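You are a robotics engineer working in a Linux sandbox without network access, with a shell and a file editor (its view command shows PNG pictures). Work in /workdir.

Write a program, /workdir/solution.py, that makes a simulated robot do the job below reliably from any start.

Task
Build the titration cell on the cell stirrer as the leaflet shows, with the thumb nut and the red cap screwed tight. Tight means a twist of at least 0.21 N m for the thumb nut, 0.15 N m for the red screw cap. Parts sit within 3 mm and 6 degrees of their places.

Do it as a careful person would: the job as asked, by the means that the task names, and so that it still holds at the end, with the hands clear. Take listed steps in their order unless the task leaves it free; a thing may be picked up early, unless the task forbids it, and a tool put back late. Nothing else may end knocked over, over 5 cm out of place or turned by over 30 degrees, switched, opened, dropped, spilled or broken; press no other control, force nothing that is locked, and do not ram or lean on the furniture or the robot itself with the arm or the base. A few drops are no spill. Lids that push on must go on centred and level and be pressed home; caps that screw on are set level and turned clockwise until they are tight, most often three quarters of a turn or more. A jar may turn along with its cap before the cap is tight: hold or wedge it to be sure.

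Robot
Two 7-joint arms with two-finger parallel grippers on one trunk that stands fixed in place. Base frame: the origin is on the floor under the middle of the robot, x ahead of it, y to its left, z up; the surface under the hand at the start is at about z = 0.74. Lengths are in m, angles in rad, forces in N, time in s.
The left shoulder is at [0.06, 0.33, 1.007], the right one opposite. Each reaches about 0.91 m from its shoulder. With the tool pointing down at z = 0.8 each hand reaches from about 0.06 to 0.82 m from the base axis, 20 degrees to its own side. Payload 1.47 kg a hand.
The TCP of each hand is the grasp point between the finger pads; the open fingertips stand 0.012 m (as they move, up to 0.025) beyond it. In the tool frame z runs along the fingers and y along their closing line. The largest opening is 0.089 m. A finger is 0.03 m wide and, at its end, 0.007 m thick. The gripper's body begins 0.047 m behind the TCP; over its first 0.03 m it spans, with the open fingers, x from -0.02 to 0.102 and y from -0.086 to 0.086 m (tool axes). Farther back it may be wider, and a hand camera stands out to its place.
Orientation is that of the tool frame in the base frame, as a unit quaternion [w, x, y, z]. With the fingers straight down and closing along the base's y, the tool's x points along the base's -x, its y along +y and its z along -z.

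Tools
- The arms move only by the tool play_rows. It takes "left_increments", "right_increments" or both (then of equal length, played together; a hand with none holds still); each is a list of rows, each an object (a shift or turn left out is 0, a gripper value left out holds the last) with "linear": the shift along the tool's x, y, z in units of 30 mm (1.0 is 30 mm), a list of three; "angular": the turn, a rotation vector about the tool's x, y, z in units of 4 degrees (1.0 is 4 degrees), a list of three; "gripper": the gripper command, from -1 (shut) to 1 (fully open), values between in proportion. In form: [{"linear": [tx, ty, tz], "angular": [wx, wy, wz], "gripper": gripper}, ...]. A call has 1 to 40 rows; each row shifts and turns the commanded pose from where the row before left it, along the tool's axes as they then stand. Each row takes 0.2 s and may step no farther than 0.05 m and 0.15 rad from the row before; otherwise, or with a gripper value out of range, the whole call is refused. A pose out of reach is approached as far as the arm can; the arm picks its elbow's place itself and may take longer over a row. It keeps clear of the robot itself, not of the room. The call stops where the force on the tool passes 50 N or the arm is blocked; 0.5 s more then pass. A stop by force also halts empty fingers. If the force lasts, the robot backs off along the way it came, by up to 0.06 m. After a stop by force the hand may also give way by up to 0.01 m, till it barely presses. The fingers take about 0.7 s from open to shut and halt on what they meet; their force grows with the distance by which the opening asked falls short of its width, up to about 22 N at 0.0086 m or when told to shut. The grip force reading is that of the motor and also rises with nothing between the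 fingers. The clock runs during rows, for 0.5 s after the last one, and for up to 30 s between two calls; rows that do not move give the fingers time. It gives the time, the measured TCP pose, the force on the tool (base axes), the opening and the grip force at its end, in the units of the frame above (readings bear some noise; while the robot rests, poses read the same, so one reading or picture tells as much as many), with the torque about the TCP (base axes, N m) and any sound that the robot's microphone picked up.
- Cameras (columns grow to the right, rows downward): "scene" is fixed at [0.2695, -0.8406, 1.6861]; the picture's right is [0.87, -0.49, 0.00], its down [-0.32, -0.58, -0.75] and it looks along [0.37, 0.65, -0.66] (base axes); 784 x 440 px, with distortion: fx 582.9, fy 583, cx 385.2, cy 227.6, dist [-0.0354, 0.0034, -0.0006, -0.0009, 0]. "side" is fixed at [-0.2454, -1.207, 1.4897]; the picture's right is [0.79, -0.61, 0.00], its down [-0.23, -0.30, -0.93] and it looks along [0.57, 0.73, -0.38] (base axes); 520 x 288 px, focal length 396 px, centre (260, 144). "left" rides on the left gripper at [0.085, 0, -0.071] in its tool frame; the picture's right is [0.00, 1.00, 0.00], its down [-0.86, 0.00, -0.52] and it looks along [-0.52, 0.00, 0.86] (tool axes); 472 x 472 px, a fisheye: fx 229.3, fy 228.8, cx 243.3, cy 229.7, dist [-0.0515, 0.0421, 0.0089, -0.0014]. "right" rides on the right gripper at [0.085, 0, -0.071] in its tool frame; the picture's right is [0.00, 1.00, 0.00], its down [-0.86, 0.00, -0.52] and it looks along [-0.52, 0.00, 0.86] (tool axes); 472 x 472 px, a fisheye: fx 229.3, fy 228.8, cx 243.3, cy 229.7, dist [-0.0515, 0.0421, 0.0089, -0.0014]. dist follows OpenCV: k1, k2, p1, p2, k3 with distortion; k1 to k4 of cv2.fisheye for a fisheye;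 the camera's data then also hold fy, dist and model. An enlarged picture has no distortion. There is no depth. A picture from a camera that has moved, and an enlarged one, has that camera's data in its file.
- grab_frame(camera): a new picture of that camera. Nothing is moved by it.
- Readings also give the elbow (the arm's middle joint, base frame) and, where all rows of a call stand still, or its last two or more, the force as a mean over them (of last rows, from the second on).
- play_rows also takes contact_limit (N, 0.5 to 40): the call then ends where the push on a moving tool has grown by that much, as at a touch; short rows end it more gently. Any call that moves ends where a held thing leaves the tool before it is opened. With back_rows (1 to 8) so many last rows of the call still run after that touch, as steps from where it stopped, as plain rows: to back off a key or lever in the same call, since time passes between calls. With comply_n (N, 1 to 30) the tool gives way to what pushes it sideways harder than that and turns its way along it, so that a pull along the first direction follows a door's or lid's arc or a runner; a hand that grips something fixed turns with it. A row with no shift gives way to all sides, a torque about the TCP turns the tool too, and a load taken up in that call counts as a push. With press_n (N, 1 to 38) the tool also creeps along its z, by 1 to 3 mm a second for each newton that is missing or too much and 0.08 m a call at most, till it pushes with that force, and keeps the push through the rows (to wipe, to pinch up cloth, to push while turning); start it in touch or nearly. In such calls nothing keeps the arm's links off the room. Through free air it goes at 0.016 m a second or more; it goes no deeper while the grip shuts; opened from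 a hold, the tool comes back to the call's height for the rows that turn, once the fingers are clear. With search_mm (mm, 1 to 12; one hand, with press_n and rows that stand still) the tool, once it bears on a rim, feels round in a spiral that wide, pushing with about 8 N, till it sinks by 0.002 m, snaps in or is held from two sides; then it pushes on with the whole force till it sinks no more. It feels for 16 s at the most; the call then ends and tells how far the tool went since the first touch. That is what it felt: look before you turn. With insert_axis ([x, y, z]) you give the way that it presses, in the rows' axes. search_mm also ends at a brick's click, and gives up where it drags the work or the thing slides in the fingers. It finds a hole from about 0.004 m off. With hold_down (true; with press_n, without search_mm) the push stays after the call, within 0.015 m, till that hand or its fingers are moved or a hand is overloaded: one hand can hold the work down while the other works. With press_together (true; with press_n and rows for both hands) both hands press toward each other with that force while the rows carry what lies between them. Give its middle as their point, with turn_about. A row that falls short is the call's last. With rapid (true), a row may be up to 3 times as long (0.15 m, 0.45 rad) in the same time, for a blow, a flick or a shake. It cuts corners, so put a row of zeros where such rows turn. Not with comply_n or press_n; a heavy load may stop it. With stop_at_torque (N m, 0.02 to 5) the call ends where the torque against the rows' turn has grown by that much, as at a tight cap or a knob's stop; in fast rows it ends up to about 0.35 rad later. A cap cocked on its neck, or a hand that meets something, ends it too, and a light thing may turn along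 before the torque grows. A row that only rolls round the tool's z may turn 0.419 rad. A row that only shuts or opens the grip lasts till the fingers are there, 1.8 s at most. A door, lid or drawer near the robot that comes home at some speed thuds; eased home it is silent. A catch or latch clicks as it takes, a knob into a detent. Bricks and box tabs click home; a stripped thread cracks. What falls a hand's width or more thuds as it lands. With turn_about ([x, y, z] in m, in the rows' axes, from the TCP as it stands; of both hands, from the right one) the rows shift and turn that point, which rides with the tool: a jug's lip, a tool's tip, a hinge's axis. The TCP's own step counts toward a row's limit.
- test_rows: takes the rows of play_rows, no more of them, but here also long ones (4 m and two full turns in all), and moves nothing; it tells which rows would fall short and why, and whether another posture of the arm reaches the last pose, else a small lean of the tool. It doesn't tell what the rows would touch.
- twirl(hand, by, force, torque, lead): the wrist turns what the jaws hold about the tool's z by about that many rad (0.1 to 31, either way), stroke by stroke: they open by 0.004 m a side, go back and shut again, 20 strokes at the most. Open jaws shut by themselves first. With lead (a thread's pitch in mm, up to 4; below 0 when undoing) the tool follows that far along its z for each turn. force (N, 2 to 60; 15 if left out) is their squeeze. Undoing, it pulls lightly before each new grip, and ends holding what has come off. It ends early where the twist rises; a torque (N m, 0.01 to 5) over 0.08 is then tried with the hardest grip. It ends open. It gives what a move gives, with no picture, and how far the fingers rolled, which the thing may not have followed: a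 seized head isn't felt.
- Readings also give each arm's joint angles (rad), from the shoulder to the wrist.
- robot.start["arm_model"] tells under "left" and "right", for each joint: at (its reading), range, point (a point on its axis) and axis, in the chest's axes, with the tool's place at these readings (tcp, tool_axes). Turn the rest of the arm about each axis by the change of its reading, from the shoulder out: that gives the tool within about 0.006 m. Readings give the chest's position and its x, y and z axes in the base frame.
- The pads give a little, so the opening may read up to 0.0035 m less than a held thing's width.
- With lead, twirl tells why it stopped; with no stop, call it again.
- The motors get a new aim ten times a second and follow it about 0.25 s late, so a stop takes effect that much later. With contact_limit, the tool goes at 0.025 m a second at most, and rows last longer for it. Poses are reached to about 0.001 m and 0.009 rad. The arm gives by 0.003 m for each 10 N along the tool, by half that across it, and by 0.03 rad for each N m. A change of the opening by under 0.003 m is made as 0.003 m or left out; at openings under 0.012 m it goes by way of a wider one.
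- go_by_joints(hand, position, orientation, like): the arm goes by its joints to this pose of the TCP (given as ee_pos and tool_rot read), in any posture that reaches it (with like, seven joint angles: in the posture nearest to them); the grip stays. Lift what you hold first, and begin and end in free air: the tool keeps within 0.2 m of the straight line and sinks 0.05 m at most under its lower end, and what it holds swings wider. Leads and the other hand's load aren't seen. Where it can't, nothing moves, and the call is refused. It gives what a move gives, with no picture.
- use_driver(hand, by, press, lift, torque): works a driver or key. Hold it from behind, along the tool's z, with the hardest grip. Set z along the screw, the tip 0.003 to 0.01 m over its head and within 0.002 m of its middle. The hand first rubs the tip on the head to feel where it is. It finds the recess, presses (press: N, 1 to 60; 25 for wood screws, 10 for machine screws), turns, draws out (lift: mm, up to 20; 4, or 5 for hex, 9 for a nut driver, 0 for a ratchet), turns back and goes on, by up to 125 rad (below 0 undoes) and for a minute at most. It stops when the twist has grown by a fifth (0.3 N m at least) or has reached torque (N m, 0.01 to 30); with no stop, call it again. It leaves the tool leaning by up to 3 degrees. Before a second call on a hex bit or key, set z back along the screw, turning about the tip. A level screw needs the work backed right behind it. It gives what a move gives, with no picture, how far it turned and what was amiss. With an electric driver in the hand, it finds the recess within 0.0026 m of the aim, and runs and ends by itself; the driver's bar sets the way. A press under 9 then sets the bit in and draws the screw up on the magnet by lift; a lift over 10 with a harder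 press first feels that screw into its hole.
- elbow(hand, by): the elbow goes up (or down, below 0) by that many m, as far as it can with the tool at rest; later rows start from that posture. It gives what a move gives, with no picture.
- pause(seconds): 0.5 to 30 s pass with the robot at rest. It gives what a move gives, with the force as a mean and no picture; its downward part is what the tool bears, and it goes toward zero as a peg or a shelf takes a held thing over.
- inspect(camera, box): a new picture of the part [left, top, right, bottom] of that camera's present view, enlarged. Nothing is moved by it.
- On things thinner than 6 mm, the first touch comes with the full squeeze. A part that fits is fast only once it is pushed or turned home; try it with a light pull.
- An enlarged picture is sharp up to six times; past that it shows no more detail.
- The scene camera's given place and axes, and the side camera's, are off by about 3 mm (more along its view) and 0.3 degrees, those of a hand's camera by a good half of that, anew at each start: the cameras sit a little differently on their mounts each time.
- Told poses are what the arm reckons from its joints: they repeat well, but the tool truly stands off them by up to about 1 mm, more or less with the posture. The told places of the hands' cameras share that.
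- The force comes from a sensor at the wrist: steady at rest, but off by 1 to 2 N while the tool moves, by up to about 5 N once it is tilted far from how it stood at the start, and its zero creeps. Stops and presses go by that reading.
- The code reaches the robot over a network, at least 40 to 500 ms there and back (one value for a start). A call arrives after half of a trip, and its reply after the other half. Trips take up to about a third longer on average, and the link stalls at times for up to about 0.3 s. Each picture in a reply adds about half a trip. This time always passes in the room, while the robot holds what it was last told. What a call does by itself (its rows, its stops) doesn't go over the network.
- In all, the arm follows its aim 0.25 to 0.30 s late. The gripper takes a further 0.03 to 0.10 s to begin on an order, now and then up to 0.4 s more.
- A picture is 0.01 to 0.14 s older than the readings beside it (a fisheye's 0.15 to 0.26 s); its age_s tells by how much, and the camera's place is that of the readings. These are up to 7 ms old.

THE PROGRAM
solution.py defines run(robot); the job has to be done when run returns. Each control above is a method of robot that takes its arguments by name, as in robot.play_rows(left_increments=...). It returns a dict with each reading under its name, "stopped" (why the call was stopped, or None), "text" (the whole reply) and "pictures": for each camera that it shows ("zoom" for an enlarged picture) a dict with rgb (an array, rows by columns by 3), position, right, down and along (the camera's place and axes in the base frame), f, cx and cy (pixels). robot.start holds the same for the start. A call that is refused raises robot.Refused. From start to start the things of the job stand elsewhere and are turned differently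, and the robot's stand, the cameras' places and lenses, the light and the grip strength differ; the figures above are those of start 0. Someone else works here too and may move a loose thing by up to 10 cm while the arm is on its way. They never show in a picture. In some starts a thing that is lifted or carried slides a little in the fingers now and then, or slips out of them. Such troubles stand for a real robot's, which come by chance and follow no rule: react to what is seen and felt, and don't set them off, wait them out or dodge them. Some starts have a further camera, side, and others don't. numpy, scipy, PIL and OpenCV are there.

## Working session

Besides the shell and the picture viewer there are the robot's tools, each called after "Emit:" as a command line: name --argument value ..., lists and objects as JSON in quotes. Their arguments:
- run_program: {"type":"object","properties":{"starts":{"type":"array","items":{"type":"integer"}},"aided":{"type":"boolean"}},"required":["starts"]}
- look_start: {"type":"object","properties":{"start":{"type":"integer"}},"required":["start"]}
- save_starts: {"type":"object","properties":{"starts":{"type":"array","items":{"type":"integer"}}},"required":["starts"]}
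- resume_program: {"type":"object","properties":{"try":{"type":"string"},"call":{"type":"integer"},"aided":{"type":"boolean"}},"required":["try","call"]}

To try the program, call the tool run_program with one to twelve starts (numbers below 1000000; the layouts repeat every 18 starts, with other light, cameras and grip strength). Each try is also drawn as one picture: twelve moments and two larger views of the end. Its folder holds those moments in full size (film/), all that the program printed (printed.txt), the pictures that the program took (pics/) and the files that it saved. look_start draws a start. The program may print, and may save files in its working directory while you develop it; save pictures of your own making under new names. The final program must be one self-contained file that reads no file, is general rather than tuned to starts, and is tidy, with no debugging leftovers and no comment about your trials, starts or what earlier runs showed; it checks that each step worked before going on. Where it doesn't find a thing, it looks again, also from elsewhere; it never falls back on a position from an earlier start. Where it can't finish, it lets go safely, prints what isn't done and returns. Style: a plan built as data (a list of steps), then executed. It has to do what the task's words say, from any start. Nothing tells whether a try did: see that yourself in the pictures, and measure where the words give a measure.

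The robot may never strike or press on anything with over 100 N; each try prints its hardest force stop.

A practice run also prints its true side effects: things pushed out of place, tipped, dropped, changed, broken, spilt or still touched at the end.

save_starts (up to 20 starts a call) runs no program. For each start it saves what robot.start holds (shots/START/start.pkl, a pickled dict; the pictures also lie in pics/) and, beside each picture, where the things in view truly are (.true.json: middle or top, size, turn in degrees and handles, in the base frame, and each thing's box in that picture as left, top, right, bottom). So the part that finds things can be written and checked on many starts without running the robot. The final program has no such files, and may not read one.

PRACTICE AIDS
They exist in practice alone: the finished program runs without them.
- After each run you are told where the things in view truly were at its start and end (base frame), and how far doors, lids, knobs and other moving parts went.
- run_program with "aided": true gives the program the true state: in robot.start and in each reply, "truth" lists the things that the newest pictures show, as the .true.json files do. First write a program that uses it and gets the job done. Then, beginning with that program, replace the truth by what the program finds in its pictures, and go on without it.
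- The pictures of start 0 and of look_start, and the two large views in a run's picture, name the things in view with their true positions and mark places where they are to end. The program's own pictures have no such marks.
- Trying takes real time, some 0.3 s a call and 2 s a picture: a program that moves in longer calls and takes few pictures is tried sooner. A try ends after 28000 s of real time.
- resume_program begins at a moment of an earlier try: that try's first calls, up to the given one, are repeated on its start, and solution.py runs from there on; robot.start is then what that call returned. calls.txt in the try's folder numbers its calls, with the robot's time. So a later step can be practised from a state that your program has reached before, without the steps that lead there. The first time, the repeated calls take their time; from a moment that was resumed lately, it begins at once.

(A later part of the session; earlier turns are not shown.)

Emit:
run_program --starts '[174,175,176,177,178,179,318,319,320,321,322,323]'

```text
start 174: the program ran to its end; ended at 1072 s after 619 calls; force stops 0; side effects: none; picture: runs/060_start174/film.png
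truly, at the start (base frame, m): cell stirrer middle [0.636, -0.063, 0.831], turned 137.0 degrees; glass cell body middle [0.431, 0.089, 0.79], turned 115.0 degrees; stirring disc middle [0.468, -0.122, 0.745], turned 168.0 degrees; cell lid middle [0.575, 0.166, 0.76], turned -12.0 degrees; rubber septum middle [0.596, -0.359, 0.774], turned -93.0 degrees; wide joint sleeve middle [0.602, -0.239, 0.772], turned -93.0 degrees; narrow joint sleeve middle [0.6, -0.279, 0.772], turned -93.0 degrees; narrow joint sleeve middle [0.598, -0.319, 0.772], turned -93.0 degrees; generator electrode middle [0.619, 0.061, 0.785], turned -113.0 degrees; orange drying tube middle [0.652, -0.282, 0.793], turned -93.0 degrees; black indicator electrode middle [0.65, -0.322, 0.796], turned -93.0 degrees; gas inlet tube middle [0.648, -0.361, 0.794], turned -93.0 degrees; thumb nut middle [0.49, -0.011, 0.748], turned -137.0 degrees; red screw cap middle [0.454, -0.282, 0.751], turned -96.0 degrees; electrode holder middle [0.625, -0.3, 0.757], turned -93.0 degrees; turntable knob middle [0.5, -0.545, 0.748], turned 90.0 degrees
truly, at the end (base frame, m): cell stirrer middle [0.636, -0.063, 0.831], turned 136.0 degrees; glass cell body middle [0.649, -0.05, 0.832], turned 100.0 degrees; stirring disc middle [0.65, -0.051, 0.791], turned -170.0 degrees; cell lid middle [0.636, -0.063, 0.896], turned 136.0 degrees; rubber septum middle [0.667, -0.031, 0.917], turned -67.0 degrees; wide joint sleeve middle [0.633, -0.065, 0.893], turned -61.0 degrees; narrow joint sleeve middle [0.668, -0.066, 0.893], turned -4.0 degrees; narrow joint sleeve middle [0.632, -0.031, 0.893], turned -92.0 degrees; generator electrode middle [0.634, -0.064, 0.884], turned -45.0 degrees; orange drying tube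 middle [0.633, -0.064, 0.948], turned -75.0 degrees; black indicator electrode middle [0.668, -0.065, 0.891], turned 70.0 degrees; gas inlet tube middle [0.633, -0.031, 0.889], turned -98.0 degrees; thumb nut middle [0.602, -0.099, 0.918], turned -168.0 degrees; red screw cap middle [0.667, -0.031, 0.916], turned 39.0 degrees

start 175: the program ran to its end; ended at 958 s after 599 calls; force stops 0; side effects: none; picture: runs/060_start175/film.png
truly, at the start (base frame, m): cell stirrer middle [0.502, -0.011, 0.831], turned -95.0 degrees; glass cell body middle [0.563, 0.33, 0.79], turned 27.0 degrees; stirring disc middle [0.463, 0.118, 0.745], turned -43.0 degrees; cell lid middle [0.782, 0.247, 0.76], turned -87.0 degrees; rubber septum middle [0.55, -0.292, 0.774], turned -100.0 degrees; wide joint sleeve middle [0.571, -0.174, 0.772], turned -100.0 degrees; narrow joint sleeve middle [0.564, -0.213, 0.772], turned -100.0 degrees; narrow joint sleeve middle [0.557, -0.253, 0.772], turned -100.0 degrees; generator electrode middle [0.572, -0.108, 0.785], turned 62.0 degrees; orange drying tube middle [0.615, -0.222, 0.793], turned -100.0 degrees; black indicator electrode middle [0.608, -0.261, 0.796], turned -100.0 degrees; gas inlet tube middle [0.602, -0.301, 0.794], turned -100.0 degrees; thumb nut middle [0.632, 0.233, 0.748], turned -134.0 degrees; red screw cap middle [0.585, 0.144, 0.751], turned -107.0 degrees; electrode holder middle [0.586, -0.237, 0.757], turned -100.0 degrees; cell leaflet middle [0.815, -0.074, 0.873], turned -95.0 degrees
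truly, at the end (base frame, m): cell stirrer middle [0.502, -0.011, 0.831], turned -95.0 degrees; glass cell body middle [0.485, -0.009, 0.832], turned 12.0 degrees; stirring disc middle [0.485, -0.009, 0.791], turned -61.0 degrees; cell lid middle [0.502, -0.01, 0.896], turned -95.0 degrees; rubber septum middle [0.458, -0.006, 0.917], turned -65.0 degrees; wide joint sleeve middle [0.505, -0.011, 0.893], turned -125.0 degrees; narrow joint sleeve middle [0.484, 0.017, 0.893], turned -126.0 degrees; narrow joint sleeve middle [0.48, -0.034, 0.893], turned -94.0 degrees; generator electrode middle [0.505, -0.012, 0.884], turned 66.0 degrees; orange drying tube middle [0.505, -0.012, 0.948], turned -76.0 degrees; black indicator electrode middle [0.484, 0.018, 0.891], turned -136.0 degrees; gas inlet tube middle [0.48, -0.033, 0.889], turned -156.0 degrees; thumb nut middle [0.552, -0.016, 0.918], turned -176.0 degrees; red screw cap middle [0.458, -0.007, 0.916], turned 36.0 degrees

start 176: the program ran to its end; ended at 1064 s after 655 calls; force stops 0; side effects: none; picture: runs/060_start176/film.png
truly, at the start (base frame, m): cell stirrer middle [0.571, 0.091, 0.831], turned 107.0 degrees; glass cell body middle [0.728, 0.156, 0.79], turned 10.0 degrees; stirring disc middle [0.729, -0.029, 0.745], turned -131.0 degrees; cell lid middle [0.72, 0.343, 0.76], turned -98.0 degrees; rubber septum middle [0.54, -0.258, 0.774], turned -105.0 degrees; wide joint sleeve middle [0.572, -0.142, 0.772], turned -105.0 degrees; narrow joint sleeve middle [0.562, -0.181, 0.772], turned -105.0 degrees; narrow joint sleeve middle [0.551, -0.219, 0.772], turned -105.0 degrees; generator electrode middle [0.449, -0.161, 0.785], turned -32.0 degrees; orange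 drying tube middle [0.612, -0.195, 0.793], turned -105.0 degrees; black indicator electrode middle [0.601, -0.233, 0.796], turned -105.0 degrees; gas inlet tube middle [0.59, -0.272, 0.794], turned -105.0 degrees; thumb nut middle [0.79, 0.017, 0.748], turned 78.0 degrees; red screw cap middle [0.661, -0.344, 0.751], turned -46.0 degrees; brass spacer middle [0.54, -0.655, 0.748], turned 90.0 degrees; brass spacer middle [0.54, -0.605, 0.748], turned 90.0 degrees
truly, at the end (base frame, m): cell stirrer middle [0.571, 0.091, 0.831], turned 106.0 degrees; glass cell body middle [0.588, 0.095, 0.832], turned 7.0 degrees; stirring disc middle [0.588, 0.094, 0.791], turned -132.0 degrees; cell lid middle [0.571, 0.091, 0.896], turned 106.0 degrees; rubber septum middle [0.613, 0.102, 0.917], turned -79.0 degrees; wide joint sleeve middle [0.569, 0.09, 0.893], turned -41.0 degrees; narrow joint sleeve middle [0.598, 0.072, 0.893], turned -30.0 degrees; narrow joint sleeve middle [0.584, 0.12, 0.893], turned -85.0 degrees; generator electrode middle [0.569, 0.09, 0.884], turned 32.0 degrees; orange drying tube middle [0.569, 0.09, 0.948], turned -81.0 degrees; black indicator electrode middle [0.598, 0.072, 0.891], turned -121.0 degrees; gas inlet tube middle [0.584, 0.12, 0.889], turned -98.0 degrees; thumb nut middle [0.523, 0.077, 0.918], turned -3.0 degrees; red screw cap middle [0.614, 0.103, 0.916], turned 136.0 degrees

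start 177: the program ran to its end; ended at 1170 s after 684 calls; force stops 0; side effects: none; picture: runs/060_start177/film.png
truly, at the start (base frame, m): cell stirrer middle [0.734, 0.158, 0.831], turned -109.0 degrees; glass cell body middle [0.571, 0.126, 0.79], turned 130.0 degrees; stirring disc middle [0.555, 0.015, 0.745], turned -60.0 degrees; cell lid middle [0.747, 0.328, 0.76], turned 147.0 degrees; rubber septum middle [0.659, -0.266, 0.774], turned -72.0 degrees; wide joint sleeve middle [0.622, -0.152, 0.772], turned -72.0 degrees; narrow joint sleeve middle [0.634, -0.19, 0.772], turned -72.0 degrees; narrow joint sleeve middle [0.647, -0.228, 0.772], turned -72.0 degrees; generator electrode middle [0.649, 0.019, 0.785], turned 33.0 degrees; orange drying tube middle [0.684, -0.174, 0.793], turned -72.0 degrees; black indicator electrode middle [0.696, -0.213, 0.796], turned -72.0 degrees; gas inlet tube middle [0.708, -0.251, 0.794], turned -72.0 degrees; thumb nut middle [0.759, 0.039, 0.748], turned 120.0 degrees; red screw cap middle [0.659, -0.046, 0.751], turned -160.0 degrees; brass spacer middle [0.64, -0.605, 0.748], turned 90.0 degrees; brass spacer middle [0.64, -0.555, 0.748], turned 90.0 degrees
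truly, at the end (base frame, m): cell stirrer middle [0.734, 0.157, 0.831], turned -109.0 degrees; glass cell body middle [0.717, 0.163, 0.832], turned 140.0 degrees; stirring disc middle [0.718, 0.164, 0.791], turned -47.0 degrees; cell lid middle [0.734, 0.158, 0.896], turned -110.0 degrees; rubber septum middle [0.692, 0.173, 0.917], turned -83.0 degrees; wide joint sleeve middle [0.737, 0.157, 0.893], turned -56.0 degrees; narrow joint sleeve middle [0.724, 0.189, 0.893], turned 6.0 degrees; narrow joint sleeve middle [0.706, 0.141, 0.893], turned -104.0 degrees; generator electrode middle [0.737, 0.156, 0.884], turned 41.0 degrees; orange drying tube middle [0.737, 0.157, 0.948], turned -45.0 degrees; black indicator electrode middle [0.724, 0.189, 0.891], turned 15.0 degrees; gas inlet tube middle [0.706, 0.141, 0.889], turned -56.0 degrees; thumb nut middle [0.781, 0.141, 0.918], turned 101.0 degrees; red screw cap middle [0.692, 0.173, 0.916], turned 57.0 degrees

start 178: the program ran to its end; ended at 1160 s after 642 calls; force stops 0; side effects: none; picture: runs/060_start178/film.png
truly, at the start (base frame, m): cell stirrer middle [0.472, -0.07, 0.831], turned 12.0 degrees; glass cell body middle [0.68, 0.037, 0.79], turned 56.0 degrees; stirring disc middle [0.504, 0.277, 0.745], turned 154.0 degrees; cell lid middle [0.77, 0.244, 0.76], turned -46.0 degrees; rubber septum middle [0.593, -0.233, 0.774], turned -116.0 degrees; wide joint sleeve middle [0.646, -0.125, 0.772], turned -116.0 degrees; narrow joint sleeve middle [0.628, -0.161, 0.772], turned -116.0 degrees; narrow joint sleeve middle [0.611, -0.197, 0.772], turned -116.0 degrees; generator electrode middle [0.718, -0.06, 0.785], turned 140.0 degrees; orange drying tube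 middle [0.675, -0.184, 0.793], turned -116.0 degrees; black indicator electrode middle [0.657, -0.22, 0.796], turned -116.0 degrees; gas inlet tube middle [0.64, -0.256, 0.794], turned -116.0 degrees; thumb nut middle [0.48, 0.158, 0.748], turned -129.0 degrees; red screw cap middle [0.55, 0.087, 0.751], turned -140.0 degrees; electrode holder middle [0.643, -0.191, 0.757], turned -116.0 degrees; turntable knob middle [0.55, -0.445, 0.748], turned 90.0 degrees
truly, at the end (base frame, m): cell stirrer middle [0.471, -0.075, 0.831], turned 7.0 degrees; glass cell body middle [0.473, -0.093, 0.832], turned 33.0 degrees; stirring disc middle [0.473, -0.093, 0.791], turned 155.0 degrees; cell lid middle [0.472, -0.076, 0.896], turned 7.0 degrees; rubber septum middle [0.478, -0.12, 0.917], turned -100.0 degrees; wide joint sleeve middle [0.472, -0.072, 0.893], turned -38.0 degrees; narrow joint sleeve middle [0.449, -0.099, 0.893], turned 159.0 degrees; narrow joint sleeve middle [0.5, -0.092, 0.893], turned -179.0 degrees; generator electrode middle [0.472, -0.072, 0.884], turned -142.0 degrees; orange drying tube middle [0.472, -0.072, 0.948], turned -98.0 degrees; black indicator electrode middle [0.45, -0.099, 0.891], turned 153.0 degrees; gas inlet tube middle [0.5, -0.092, 0.889], turned -78.0 degrees; thumb nut middle [0.465, -0.025, 0.918], turned -171.0 degrees; red screw cap middle [0.477, -0.119, 0.916], turned 5.0 degrees

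start 179: the program ran to its end; ended at 925 s after 581 calls; force stops 0; side effects: none; picture: runs/060_start179/film.png
truly, at the start (base frame, m): cell stirrer middle [0.647, -0.106, 0.831], turned -91.0 degrees; glass cell body middle [0.442, -0.021, 0.79], turned -156.0 degrees; stirring disc middle [0.539, 0.343, 0.745], turned 113.0 degrees; cell lid middle [0.625, 0.136, 0.76], turned -124.0 degrees; rubber septum middle [0.569, -0.329, 0.774], turned -90.0 degrees; wide joint sleeve middle [0.569, -0.209, 0.772], turned -90.0 degrees; narrow joint sleeve middle [0.569, -0.249, 0.772], turned -90.0 degrees; narrow joint sleeve middle [0.569, -0.289, 0.772], turned -90.0 degrees; generator electrode middle [0.526, -0.104, 0.785], turned -153.0 degrees; orange drying tube middle [0.621, -0.249, 0.793], turned -90.0 degrees; black indicator electrode middle [0.621, -0.289, 0.796], turned -90.0 degrees; gas inlet tube middle [0.621, -0.329, 0.794], turned -90.0 degrees; thumb nut middle [0.377, 0.099, 0.748], turned 134.0 degrees; red screw cap middle [0.491, -0.23, 0.751], turned 48.0 degrees; electrode holder middle [0.595, -0.269, 0.757], turned -90.0 degrees
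truly, at the end (base frame, m): cell stirrer middle [0.658, -0.04, 0.831], turned -89.0 degrees; glass cell body middle [0.64, -0.041, 0.832], turned 175.0 degrees; stirring disc middle [0.64, -0.041, 0.791], turned 70.0 degrees; cell lid middle [0.658, -0.039, 0.896], turned -89.0 degrees; rubber septum middle [0.613, -0.04, 0.917], turned -59.0 degrees; wide joint sleeve middle [0.661, -0.039, 0.893], turned -101.0 degrees; narrow joint sleeve middle [0.638, -0.014, 0.893], turned -42.0 degrees; narrow joint sleeve middle [0.639, -0.065, 0.893], turned 92.0 degrees; generator electrode middle [0.661, -0.039, 0.884], turned -142.0 degrees; orange drying tube middle [0.661, -0.039, 0.948], turned -69.0 degrees; black indicator electrode middle [0.638, -0.013, 0.891], turned 51.0 degrees; gas inlet tube middle [0.639, -0.065, 0.889], turned -119.0 degrees; thumb nut middle [0.708, -0.039, 0.918], turned 123.0 degrees; red screw cap middle [0.614, -0.04, 0.916], turned -125.0 degrees

start 318: the program ran to its end; ended at 867 s after 551 calls; force stops 0; side effects: none; picture: runs/060_start318/film.png
truly, at the start (base frame, m): cell stirrer middle [0.636, -0.063, 0.831], turned 137.0 degrees; glass cell body middle [0.431, 0.089, 0.79], turned 115.0 degrees; stirring disc middle [0.468, -0.122, 0.745], turned 168.0 degrees; cell lid middle [0.575, 0.166, 0.76], turned -12.0 degrees; rubber septum middle [0.596, -0.359, 0.774], turned -93.0 degrees; wide joint sleeve middle [0.602, -0.239, 0.772], turned -93.0 degrees; narrow joint sleeve middle [0.6, -0.279, 0.772], turned -93.0 degrees; narrow joint sleeve middle [0.598, -0.319, 0.772], turned -93.0 degrees; generator electrode middle [0.619, 0.061, 0.785], turned -113.0 degrees; orange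 drying tube middle [0.652, -0.282, 0.793], turned -93.0 degrees; black indicator electrode middle [0.65, -0.322, 0.796], turned -93.0 degrees; gas inlet tube middle [0.648, -0.361, 0.794], turned -93.0 degrees; thumb nut middle [0.49, -0.011, 0.748], turned -137.0 degrees; red screw cap middle [0.454, -0.282, 0.751], turned -96.0 degrees; brass spacer middle [0.49, -0.655, 0.748], turned 90.0 degrees; brass spacer middle [0.49, -0.605, 0.748], turned 90.0 degrees
truly, at the end (base frame, m): cell stirrer middle [0.636, -0.062, 0.831], turned 137.0 degrees; glass cell body middle [0.648, -0.049, 0.832], turned 92.0 degrees; stirring disc middle [0.647, -0.049, 0.791], turned 152.0 degrees; cell lid middle [0.636, -0.063, 0.896], turned 137.0 degrees; rubber septum middle [0.666, -0.031, 0.917], turned -68.0 degrees; wide joint sleeve middle [0.633, -0.065, 0.893], turned -60.0 degrees; narrow joint sleeve middle [0.669, -0.066, 0.893], turned -9.0 degrees; narrow joint sleeve middle [0.632, -0.031, 0.893], turned -96.0 degrees; generator electrode middle [0.633, -0.065, 0.884], turned -49.0 degrees; orange drying tube middle [0.634, -0.065, 0.948], turned -68.0 degrees; black indicator electrode middle [0.669, -0.066, 0.891], turned 82.0 degrees; gas inlet tube middle [0.632, -0.031, 0.889], turned -88.0 degrees; thumb nut middle [0.602, -0.099, 0.918], turned 175.0 degrees; red screw cap middle [0.666, -0.031, 0.916], turned 40.0 degrees

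start 319: the program ran to its end; ended at 957 s after 594 calls; force stops 0; side effects: none; picture: runs/060_start319/film.png
truly, at the start (base frame, m): cell stirrer middle [0.502, -0.011, 0.831], turned -95.0 degrees; glass cell body middle [0.563, 0.33, 0.79], turned 27.0 degrees; stirring disc middle [0.463, 0.118, 0.745], turned -43.0 degrees; cell lid middle [0.782, 0.247, 0.76], turned -87.0 degrees; rubber septum middle [0.55, -0.292, 0.774], turned -100.0 degrees; wide joint sleeve middle [0.571, -0.174, 0.772], turned -100.0 degrees; narrow joint sleeve middle [0.564, -0.213, 0.772], turned -100.0 degrees; narrow joint sleeve middle [0.557, -0.253, 0.772], turned -100.0 degrees; generator electrode middle [0.572, -0.108, 0.785], turned 62.0 degrees; orange drying tube middle [0.615, -0.222, 0.793], turned -100.0 degrees; black indicator electrode middle [0.608, -0.261, 0.796], turned -100.0 degrees; gas inlet tube middle [0.602, -0.301, 0.794], turned -100.0 degrees; thumb nut middle [0.632, 0.233, 0.748], turned -134.0 degrees; red screw cap middle [0.585, 0.144, 0.751], turned -107.0 degrees; electrode holder middle [0.586, -0.237, 0.757], turned -100.0 degrees
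truly, at the end (base frame, m): cell stirrer middle [0.502, -0.011, 0.831], turned -95.0 degrees; glass cell body middle [0.484, -0.009, 0.832], turned 12.0 degrees; stirring disc middle [0.485, -0.007, 0.791], turned -62.0 degrees; cell lid middle [0.502, -0.012, 0.896], turned -95.0 degrees; rubber septum middle [0.457, -0.008, 0.917], turned -67.0 degrees; wide joint sleeve middle [0.504, -0.012, 0.893], turned -126.0 degrees; narrow joint sleeve middle [0.483, 0.016, 0.893], turned -134.0 degrees; narrow joint sleeve middle [0.48, -0.035, 0.893], turned -94.0 degrees; generator electrode middle [0.504, -0.012, 0.884], turned 67.0 degrees; orange drying tube middle [0.504, -0.012, 0.948], turned -76.0 degrees; black indicator electrode middle [0.483, 0.016, 0.891], turned -136.0 degrees; gas inlet tube middle [0.48, -0.035, 0.889], turned -156.0 degrees; thumb nut middle [0.552, -0.016, 0.918], turned 179.0 degrees; red screw cap middle [0.457, -0.008, 0.916], turned 38.0 degrees

start 320: the program ran to its end; ended at 1170 s after 605 calls; force stops 0; side effects: none; picture: runs/060_start320/film.png
truly, at the start (base frame, m): cell stirrer middle [0.571, 0.091, 0.831], turned 107.0 degrees; glass cell body middle [0.728, 0.156, 0.79], turned 10.0 degrees; stirring disc middle [0.729, -0.029, 0.745], turned -131.0 degrees; cell lid middle [0.72, 0.343, 0.76], turned -98.0 degrees; rubber septum middle [0.54, -0.258, 0.774], turned -105.0 degrees; wide joint sleeve middle [0.572, -0.142, 0.772], turned -105.0 degrees; narrow joint sleeve middle [0.562, -0.181, 0.772], turned -105.0 degrees; narrow joint sleeve middle [0.551, -0.219, 0.772], turned -105.0 degrees; generator electrode middle [0.449, -0.161, 0.785], turned -32.0 degrees; orange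 drying tube middle [0.612, -0.195, 0.793], turned -105.0 degrees; black indicator electrode middle [0.601, -0.233, 0.796], turned -105.0 degrees; gas inlet tube middle [0.59, -0.272, 0.794], turned -105.0 degrees; thumb nut middle [0.79, 0.017, 0.748], turned 78.0 degrees; red screw cap middle [0.661, -0.344, 0.751], turned -46.0 degrees; electrode holder middle [0.581, -0.207, 0.757], turned -105.0 degrees
truly, at the end (base frame, m): cell stirrer middle [0.571, 0.09, 0.831], turned 106.0 degrees; glass cell body middle [0.588, 0.095, 0.832], turned 7.0 degrees; stirring disc middle [0.588, 0.096, 0.791], turned -116.0 degrees; cell lid middle [0.57, 0.091, 0.896], turned 106.0 degrees; rubber septum middle [0.613, 0.102, 0.917], turned -83.0 degrees; wide joint sleeve middle [0.568, 0.09, 0.893], turned -110.0 degrees; narrow joint sleeve middle [0.597, 0.072, 0.893], turned -29.0 degrees; narrow joint sleeve middle [0.583, 0.12, 0.893], turned -88.0 degrees; generator electrode middle [0.568, 0.09, 0.884], turned 34.0 degrees; orange drying tube middle [0.568, 0.089, 0.948], turned -79.0 degrees; black indicator electrode middle [0.597, 0.073, 0.891], turned -119.0 degrees; gas inlet tube middle [0.584, 0.12, 0.889], turned -98.0 degrees; thumb nut middle [0.523, 0.076, 0.918], turned 33.0 degrees; red screw cap middle [0.613, 0.103, 0.916], turned 140.0 degrees

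start 321: the program ran to its end; ended at 949 s after 597 calls; force stops 0; side effects: none; picture: runs/060_start321/film.png
truly, at the start (base frame, m): cell stirrer middle [0.734, 0.158, 0.831], turned -109.0 degrees; glass cell body middle [0.571, 0.126, 0.79], turned 130.0 degrees; stirring disc middle [0.555, 0.015, 0.745], turned -60.0 degrees; cell lid middle [0.747, 0.328, 0.76], turned 147.0 degrees; rubber septum middle [0.659, -0.266, 0.774], turned -72.0 degrees; wide joint sleeve middle [0.622, -0.152, 0.772], turned -72.0 degrees; narrow joint sleeve middle [0.634, -0.19, 0.772], turned -72.0 degrees; narrow joint sleeve middle [0.647, -0.228, 0.772], turned -72.0 degrees; generator electrode middle [0.649, 0.019, 0.785], turned 33.0 degrees; orange drying tube middle [0.684, -0.174, 0.793], turned -72.0 degrees; black indicator electrode middle [0.696, -0.213, 0.796], turned -72.0 degrees; gas inlet tube middle [0.708, -0.251, 0.794], turned -72.0 degrees; thumb nut middle [0.759, 0.039, 0.748], turned 120.0 degrees; red screw cap middle [0.659, -0.046, 0.751], turned -160.0 degrees; brass spacer middle [0.64, -0.605, 0.748], turned 90.0 degrees; brass spacer middle [0.64, -0.555, 0.748], turned 90.0 degrees
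truly, at the end (base frame, m): cell stirrer middle [0.734, 0.157, 0.831], turned -109.0 degrees; glass cell body middle [0.717, 0.163, 0.832], turned 140.0 degrees; stirring disc middle [0.717, 0.164, 0.791], turned -39.0 degrees; cell lid middle [0.734, 0.157, 0.896], turned -110.0 degrees; rubber septum middle [0.692, 0.173, 0.917], turned -82.0 degrees; wide joint sleeve middle [0.737, 0.156, 0.893], turned -53.0 degrees; narrow joint sleeve middle [0.724, 0.188, 0.893], turned -3.0 degrees; narrow joint sleeve middle [0.707, 0.141, 0.893], turned -106.0 degrees; generator electrode middle [0.737, 0.156, 0.884], turned 43.0 degrees; orange drying tube middle [0.737, 0.156, 0.948], turned -42.0 degrees; black indicator electrode middle [0.725, 0.188, 0.891], turned 18.0 degrees; gas inlet tube middle [0.707, 0.141, 0.889], turned -62.0 degrees; thumb nut middle [0.781, 0.141, 0.918], turned 104.0 degrees; red screw cap middle [0.692, 0.172, 0.916], turned 59.0 degrees

start 322: the program ran to its end; ended at 1076 s after 603 calls; force stops 0; side effects: none; picture: runs/060_start322/film.png
truly, at the start (base frame, m): cell stirrer middle [0.472, -0.07, 0.831], turned 12.0 degrees; glass cell body middle [0.68, 0.037, 0.79], turned 56.0 degrees; stirring disc middle [0.504, 0.277, 0.745], turned 154.0 degrees; cell lid middle [0.77, 0.244, 0.76], turned -46.0 degrees; rubber septum middle [0.593, -0.233, 0.774], turned -116.0 degrees; wide joint sleeve middle [0.646, -0.125, 0.772], turned -116.0 degrees; narrow joint sleeve middle [0.628, -0.161, 0.772], turned -116.0 degrees; narrow joint sleeve middle [0.611, -0.197, 0.772], turned -116.0 degrees; generator electrode middle [0.718, -0.06, 0.785], turned 140.0 degrees; orange drying tube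 middle [0.675, -0.184, 0.793], turned -116.0 degrees; black indicator electrode middle [0.657, -0.22, 0.796], turned -116.0 degrees; gas inlet tube middle [0.64, -0.256, 0.794], turned -116.0 degrees; thumb nut middle [0.48, 0.158, 0.748], turned -129.0 degrees; red screw cap middle [0.55, 0.087, 0.751], turned -140.0 degrees; electrode holder middle [0.643, -0.191, 0.757], turned -116.0 degrees; turntable knob middle [0.55, -0.445, 0.748], turned 90.0 degrees
truly, at the end (base frame, m): cell stirrer middle [0.472, -0.07, 0.831], turned 12.0 degrees; glass cell body middle [0.475, -0.088, 0.832], turned 7.0 degrees; stirring disc middle [0.476, -0.088, 0.791], turned 163.0 degrees; cell lid middle [0.473, -0.071, 0.896], turned 12.0 degrees; rubber septum middle [0.482, -0.114, 0.917], turned -95.0 degrees; wide joint sleeve middle [0.472, -0.067, 0.893], turned -33.0 degrees; narrow joint sleeve middle [0.452, -0.096, 0.893], turned 168.0 degrees; narrow joint sleeve middle [0.502, -0.085, 0.893], turned -172.0 degrees; generator electrode middle [0.473, -0.067, 0.884], turned -138.0 degrees; orange drying tube middle [0.473, -0.067, 0.948], turned -93.0 degrees; black indicator electrode middle [0.453, -0.096, 0.891], turned 158.0 degrees; gas inlet tube middle [0.502, -0.085, 0.889], turned -73.0 degrees; thumb nut middle [0.461, -0.022, 0.918], turned -163.0 degrees; red screw cap middle [0.482, -0.114, 0.916], turned 20.0 degrees

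start 323: the program ran to its end; ended at 1149 s after 629 calls; force stops 0; side effects: none; picture: runs/060_start323/film.png
truly, at the start (base frame, m): cell stirrer middle [0.647, -0.106, 0.831], turned -91.0 degrees; glass cell body middle [0.442, -0.021, 0.79], turned -156.0 degrees; stirring disc middle [0.539, 0.342, 0.745], turned 113.0 degrees; cell lid middle [0.625, 0.136, 0.76], turned -124.0 degrees; rubber septum middle [0.569, -0.329, 0.774], turned -90.0 degrees; wide joint sleeve middle [0.569, -0.209, 0.772], turned -90.0 degrees; narrow joint sleeve middle [0.569, -0.249, 0.772], turned -90.0 degrees; narrow joint sleeve middle [0.569, -0.289, 0.772], turned -90.0 degrees; generator electrode middle [0.526, -0.104, 0.785], turned -153.0 degrees; orange drying tube middle [0.621, -0.249, 0.793], turned -90.0 degrees; black indicator electrode middle [0.621, -0.289, 0.796], turned -90.0 degrees; gas inlet tube middle [0.621, -0.329, 0.794], turned -90.0 degrees; thumb nut middle [0.377, 0.099, 0.748], turned 134.0 degrees; red screw cap middle [0.491, -0.231, 0.751], turned 48.0 degrees; electrode holder middle [0.595, -0.269, 0.757], turned -90.0 degrees; turntable knob middle [0.5, -0.545, 0.748], turned 90.0 degrees
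truly, at the end (base frame, m): cell stirrer middle [0.637, -0.032, 0.831], turned -87.0 degrees; glass cell body middle [0.618, -0.034, 0.832], turned 175.0 degrees; stirring disc middle [0.617, -0.034, 0.791], turned 158.0 degrees; cell lid middle [0.637, -0.032, 0.896], turned -87.0 degrees; rubber septum middle [0.593, -0.034, 0.917], turned -57.0 degrees; wide joint sleeve middle [0.641, -0.032, 0.893], turned -97.0 degrees; narrow joint sleeve middle [0.616, -0.007, 0.893], turned 22.0 degrees; narrow joint sleeve middle [0.619, -0.058, 0.893], turned 96.0 degrees; generator electrode middle [0.641, -0.032, 0.884], turned -148.0 degrees; orange drying tube middle [0.641, -0.033, 0.948], turned -77.0 degrees; black indicator electrode middle [0.617, -0.007, 0.891], turned 43.0 degrees; gas inlet tube middle [0.619, -0.058, 0.889], turned -122.0 degrees; thumb nut middle [0.686, -0.029, 0.918], turned 113.0 degrees; red screw cap middle [0.593, -0.034, 0.916], turned -123.0 degrees
```

View /workdir/runs/060_start323/film.png

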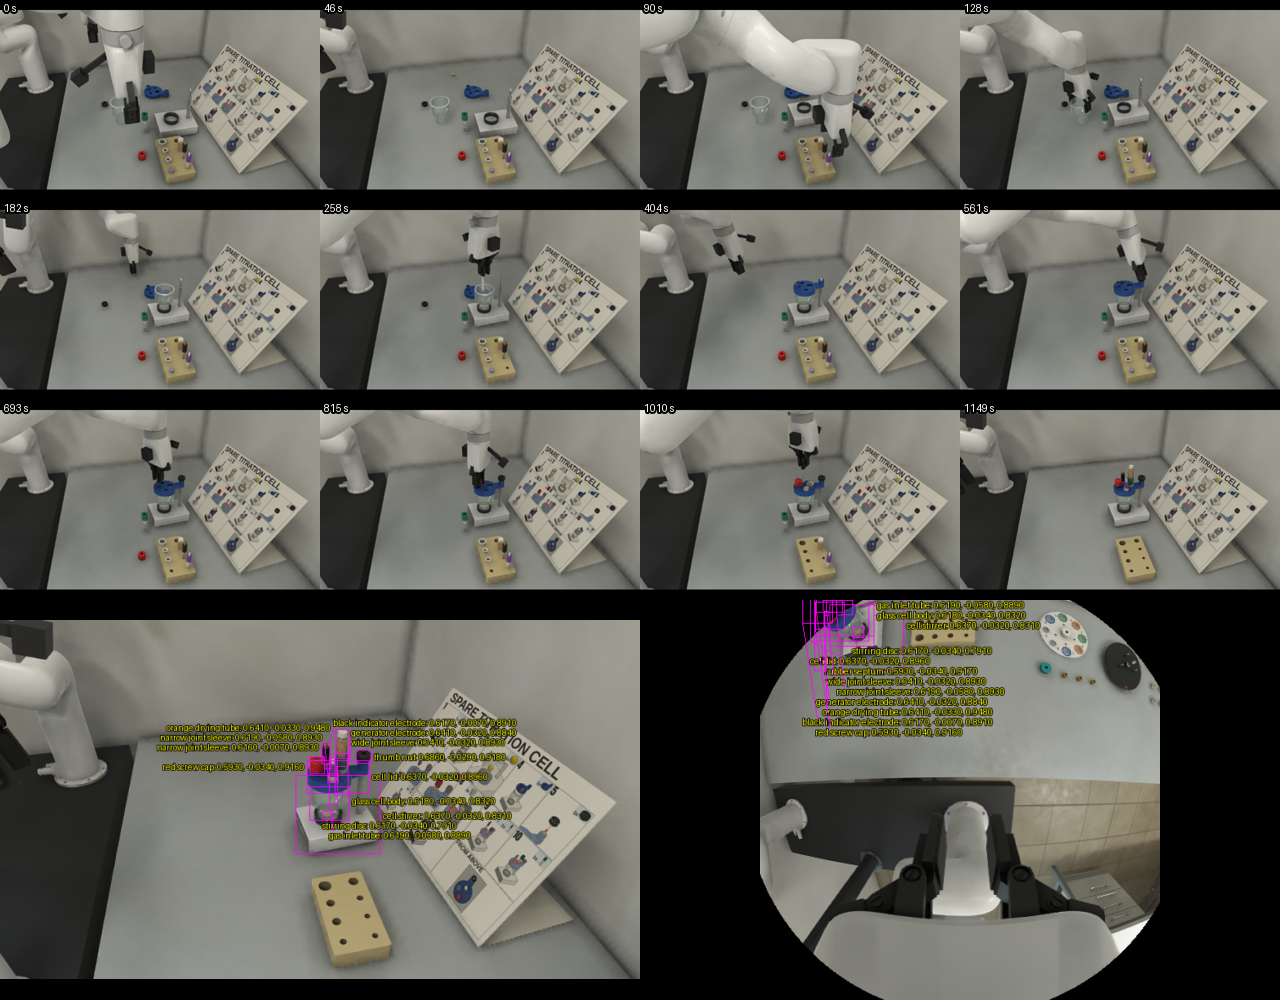

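View /workdir/runs/060_start178/film.png

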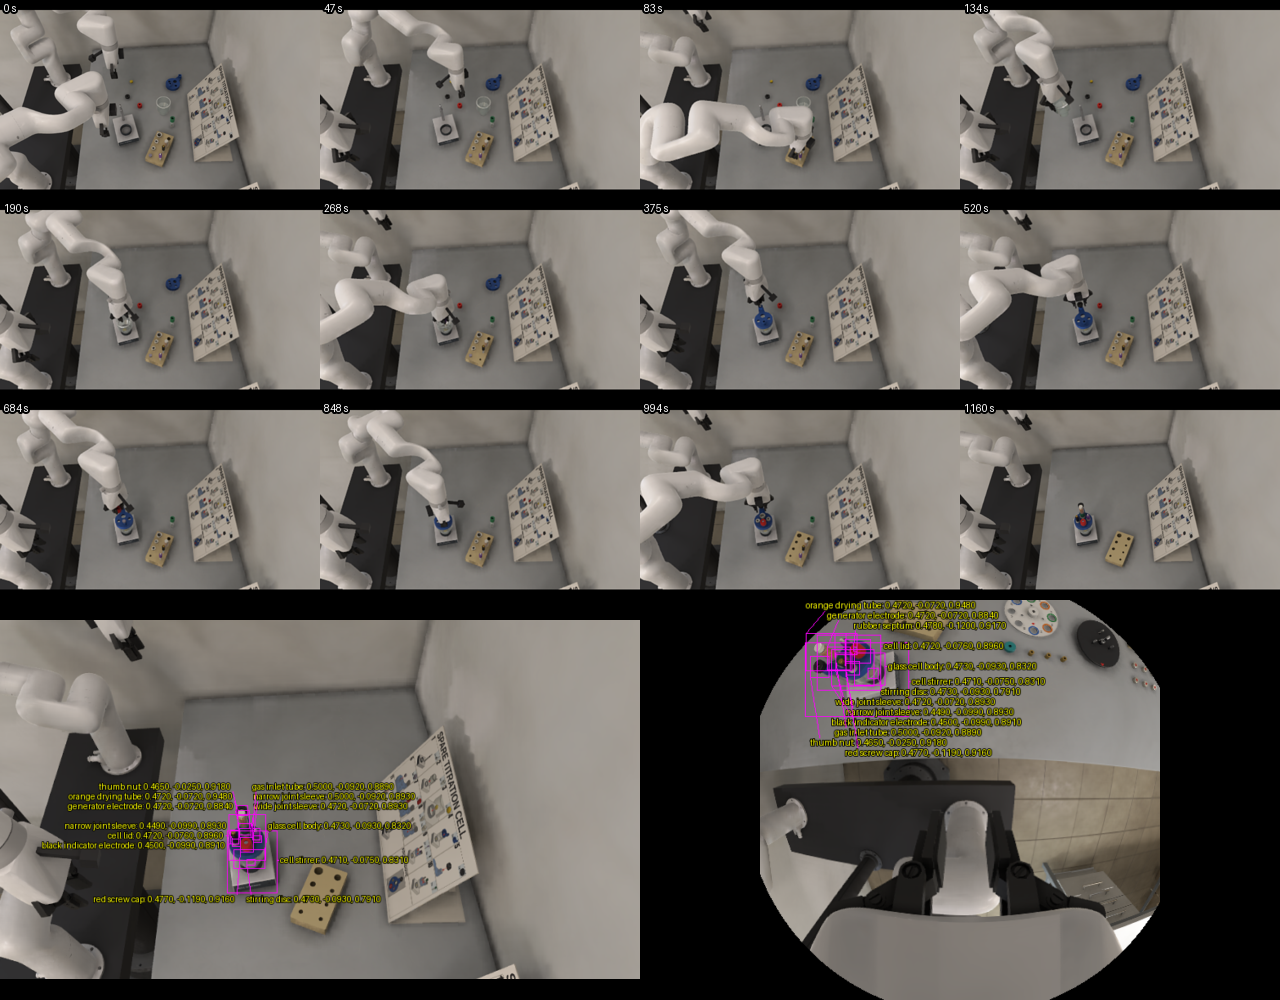

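```bash
cd /workdir; for d in runs/060_*; do echo "$d: $(wc -c < $d/printed.txt)"; done; cmp solution.py solution_final_0925.py && cmp solution.py runs/060_start323/solution.py && echo identical; ls runs/060_start323/pics | head -20; ls runs/060_start323/pics | wc -l; ls runs/060_start323/pics | grep scene; ls runs/060_start179/pics | grep scene;  ls runs/060_start178/pics | grep scene; ls runs/060_start323/film
```

```text
runs/060_start174: 0
runs/060_start175: 0
runs/060_start176: 0
runs/060_start177: 0
runs/060_start178: 0
runs/060_start179: 0
runs/060_start318: 0
runs/060_start319: 0
runs/060_start320: 0
runs/060_start321: 0
runs/060_start322: 0
runs/060_start323: 0
identical
000_left.json
000_left.png
000_right.json
000_right.png
000_scene.json
000_scene.png
000_side.json
000_side.png
005_zoom.json
005_zoom.png
008_zoom.json
008_zoom.png
012_zoom.json
012_zoom.png
019_zoom.json
019_zoom.png
022_zoom.json
022_zoom.png
026_zoom.json
026_zoom.png
190
000_scene.json
000_scene.png
000_scene.json
000_scene.png
000_scene.json
000_scene.png
00_0s.png
01_46s.png
02_90s.png
03_128s.png
04_182s.png
05_258s.png
06_404s.png
07_561s.png
08_693s.png
09_815s.png
10_1010s.png
11_1149s.png
```

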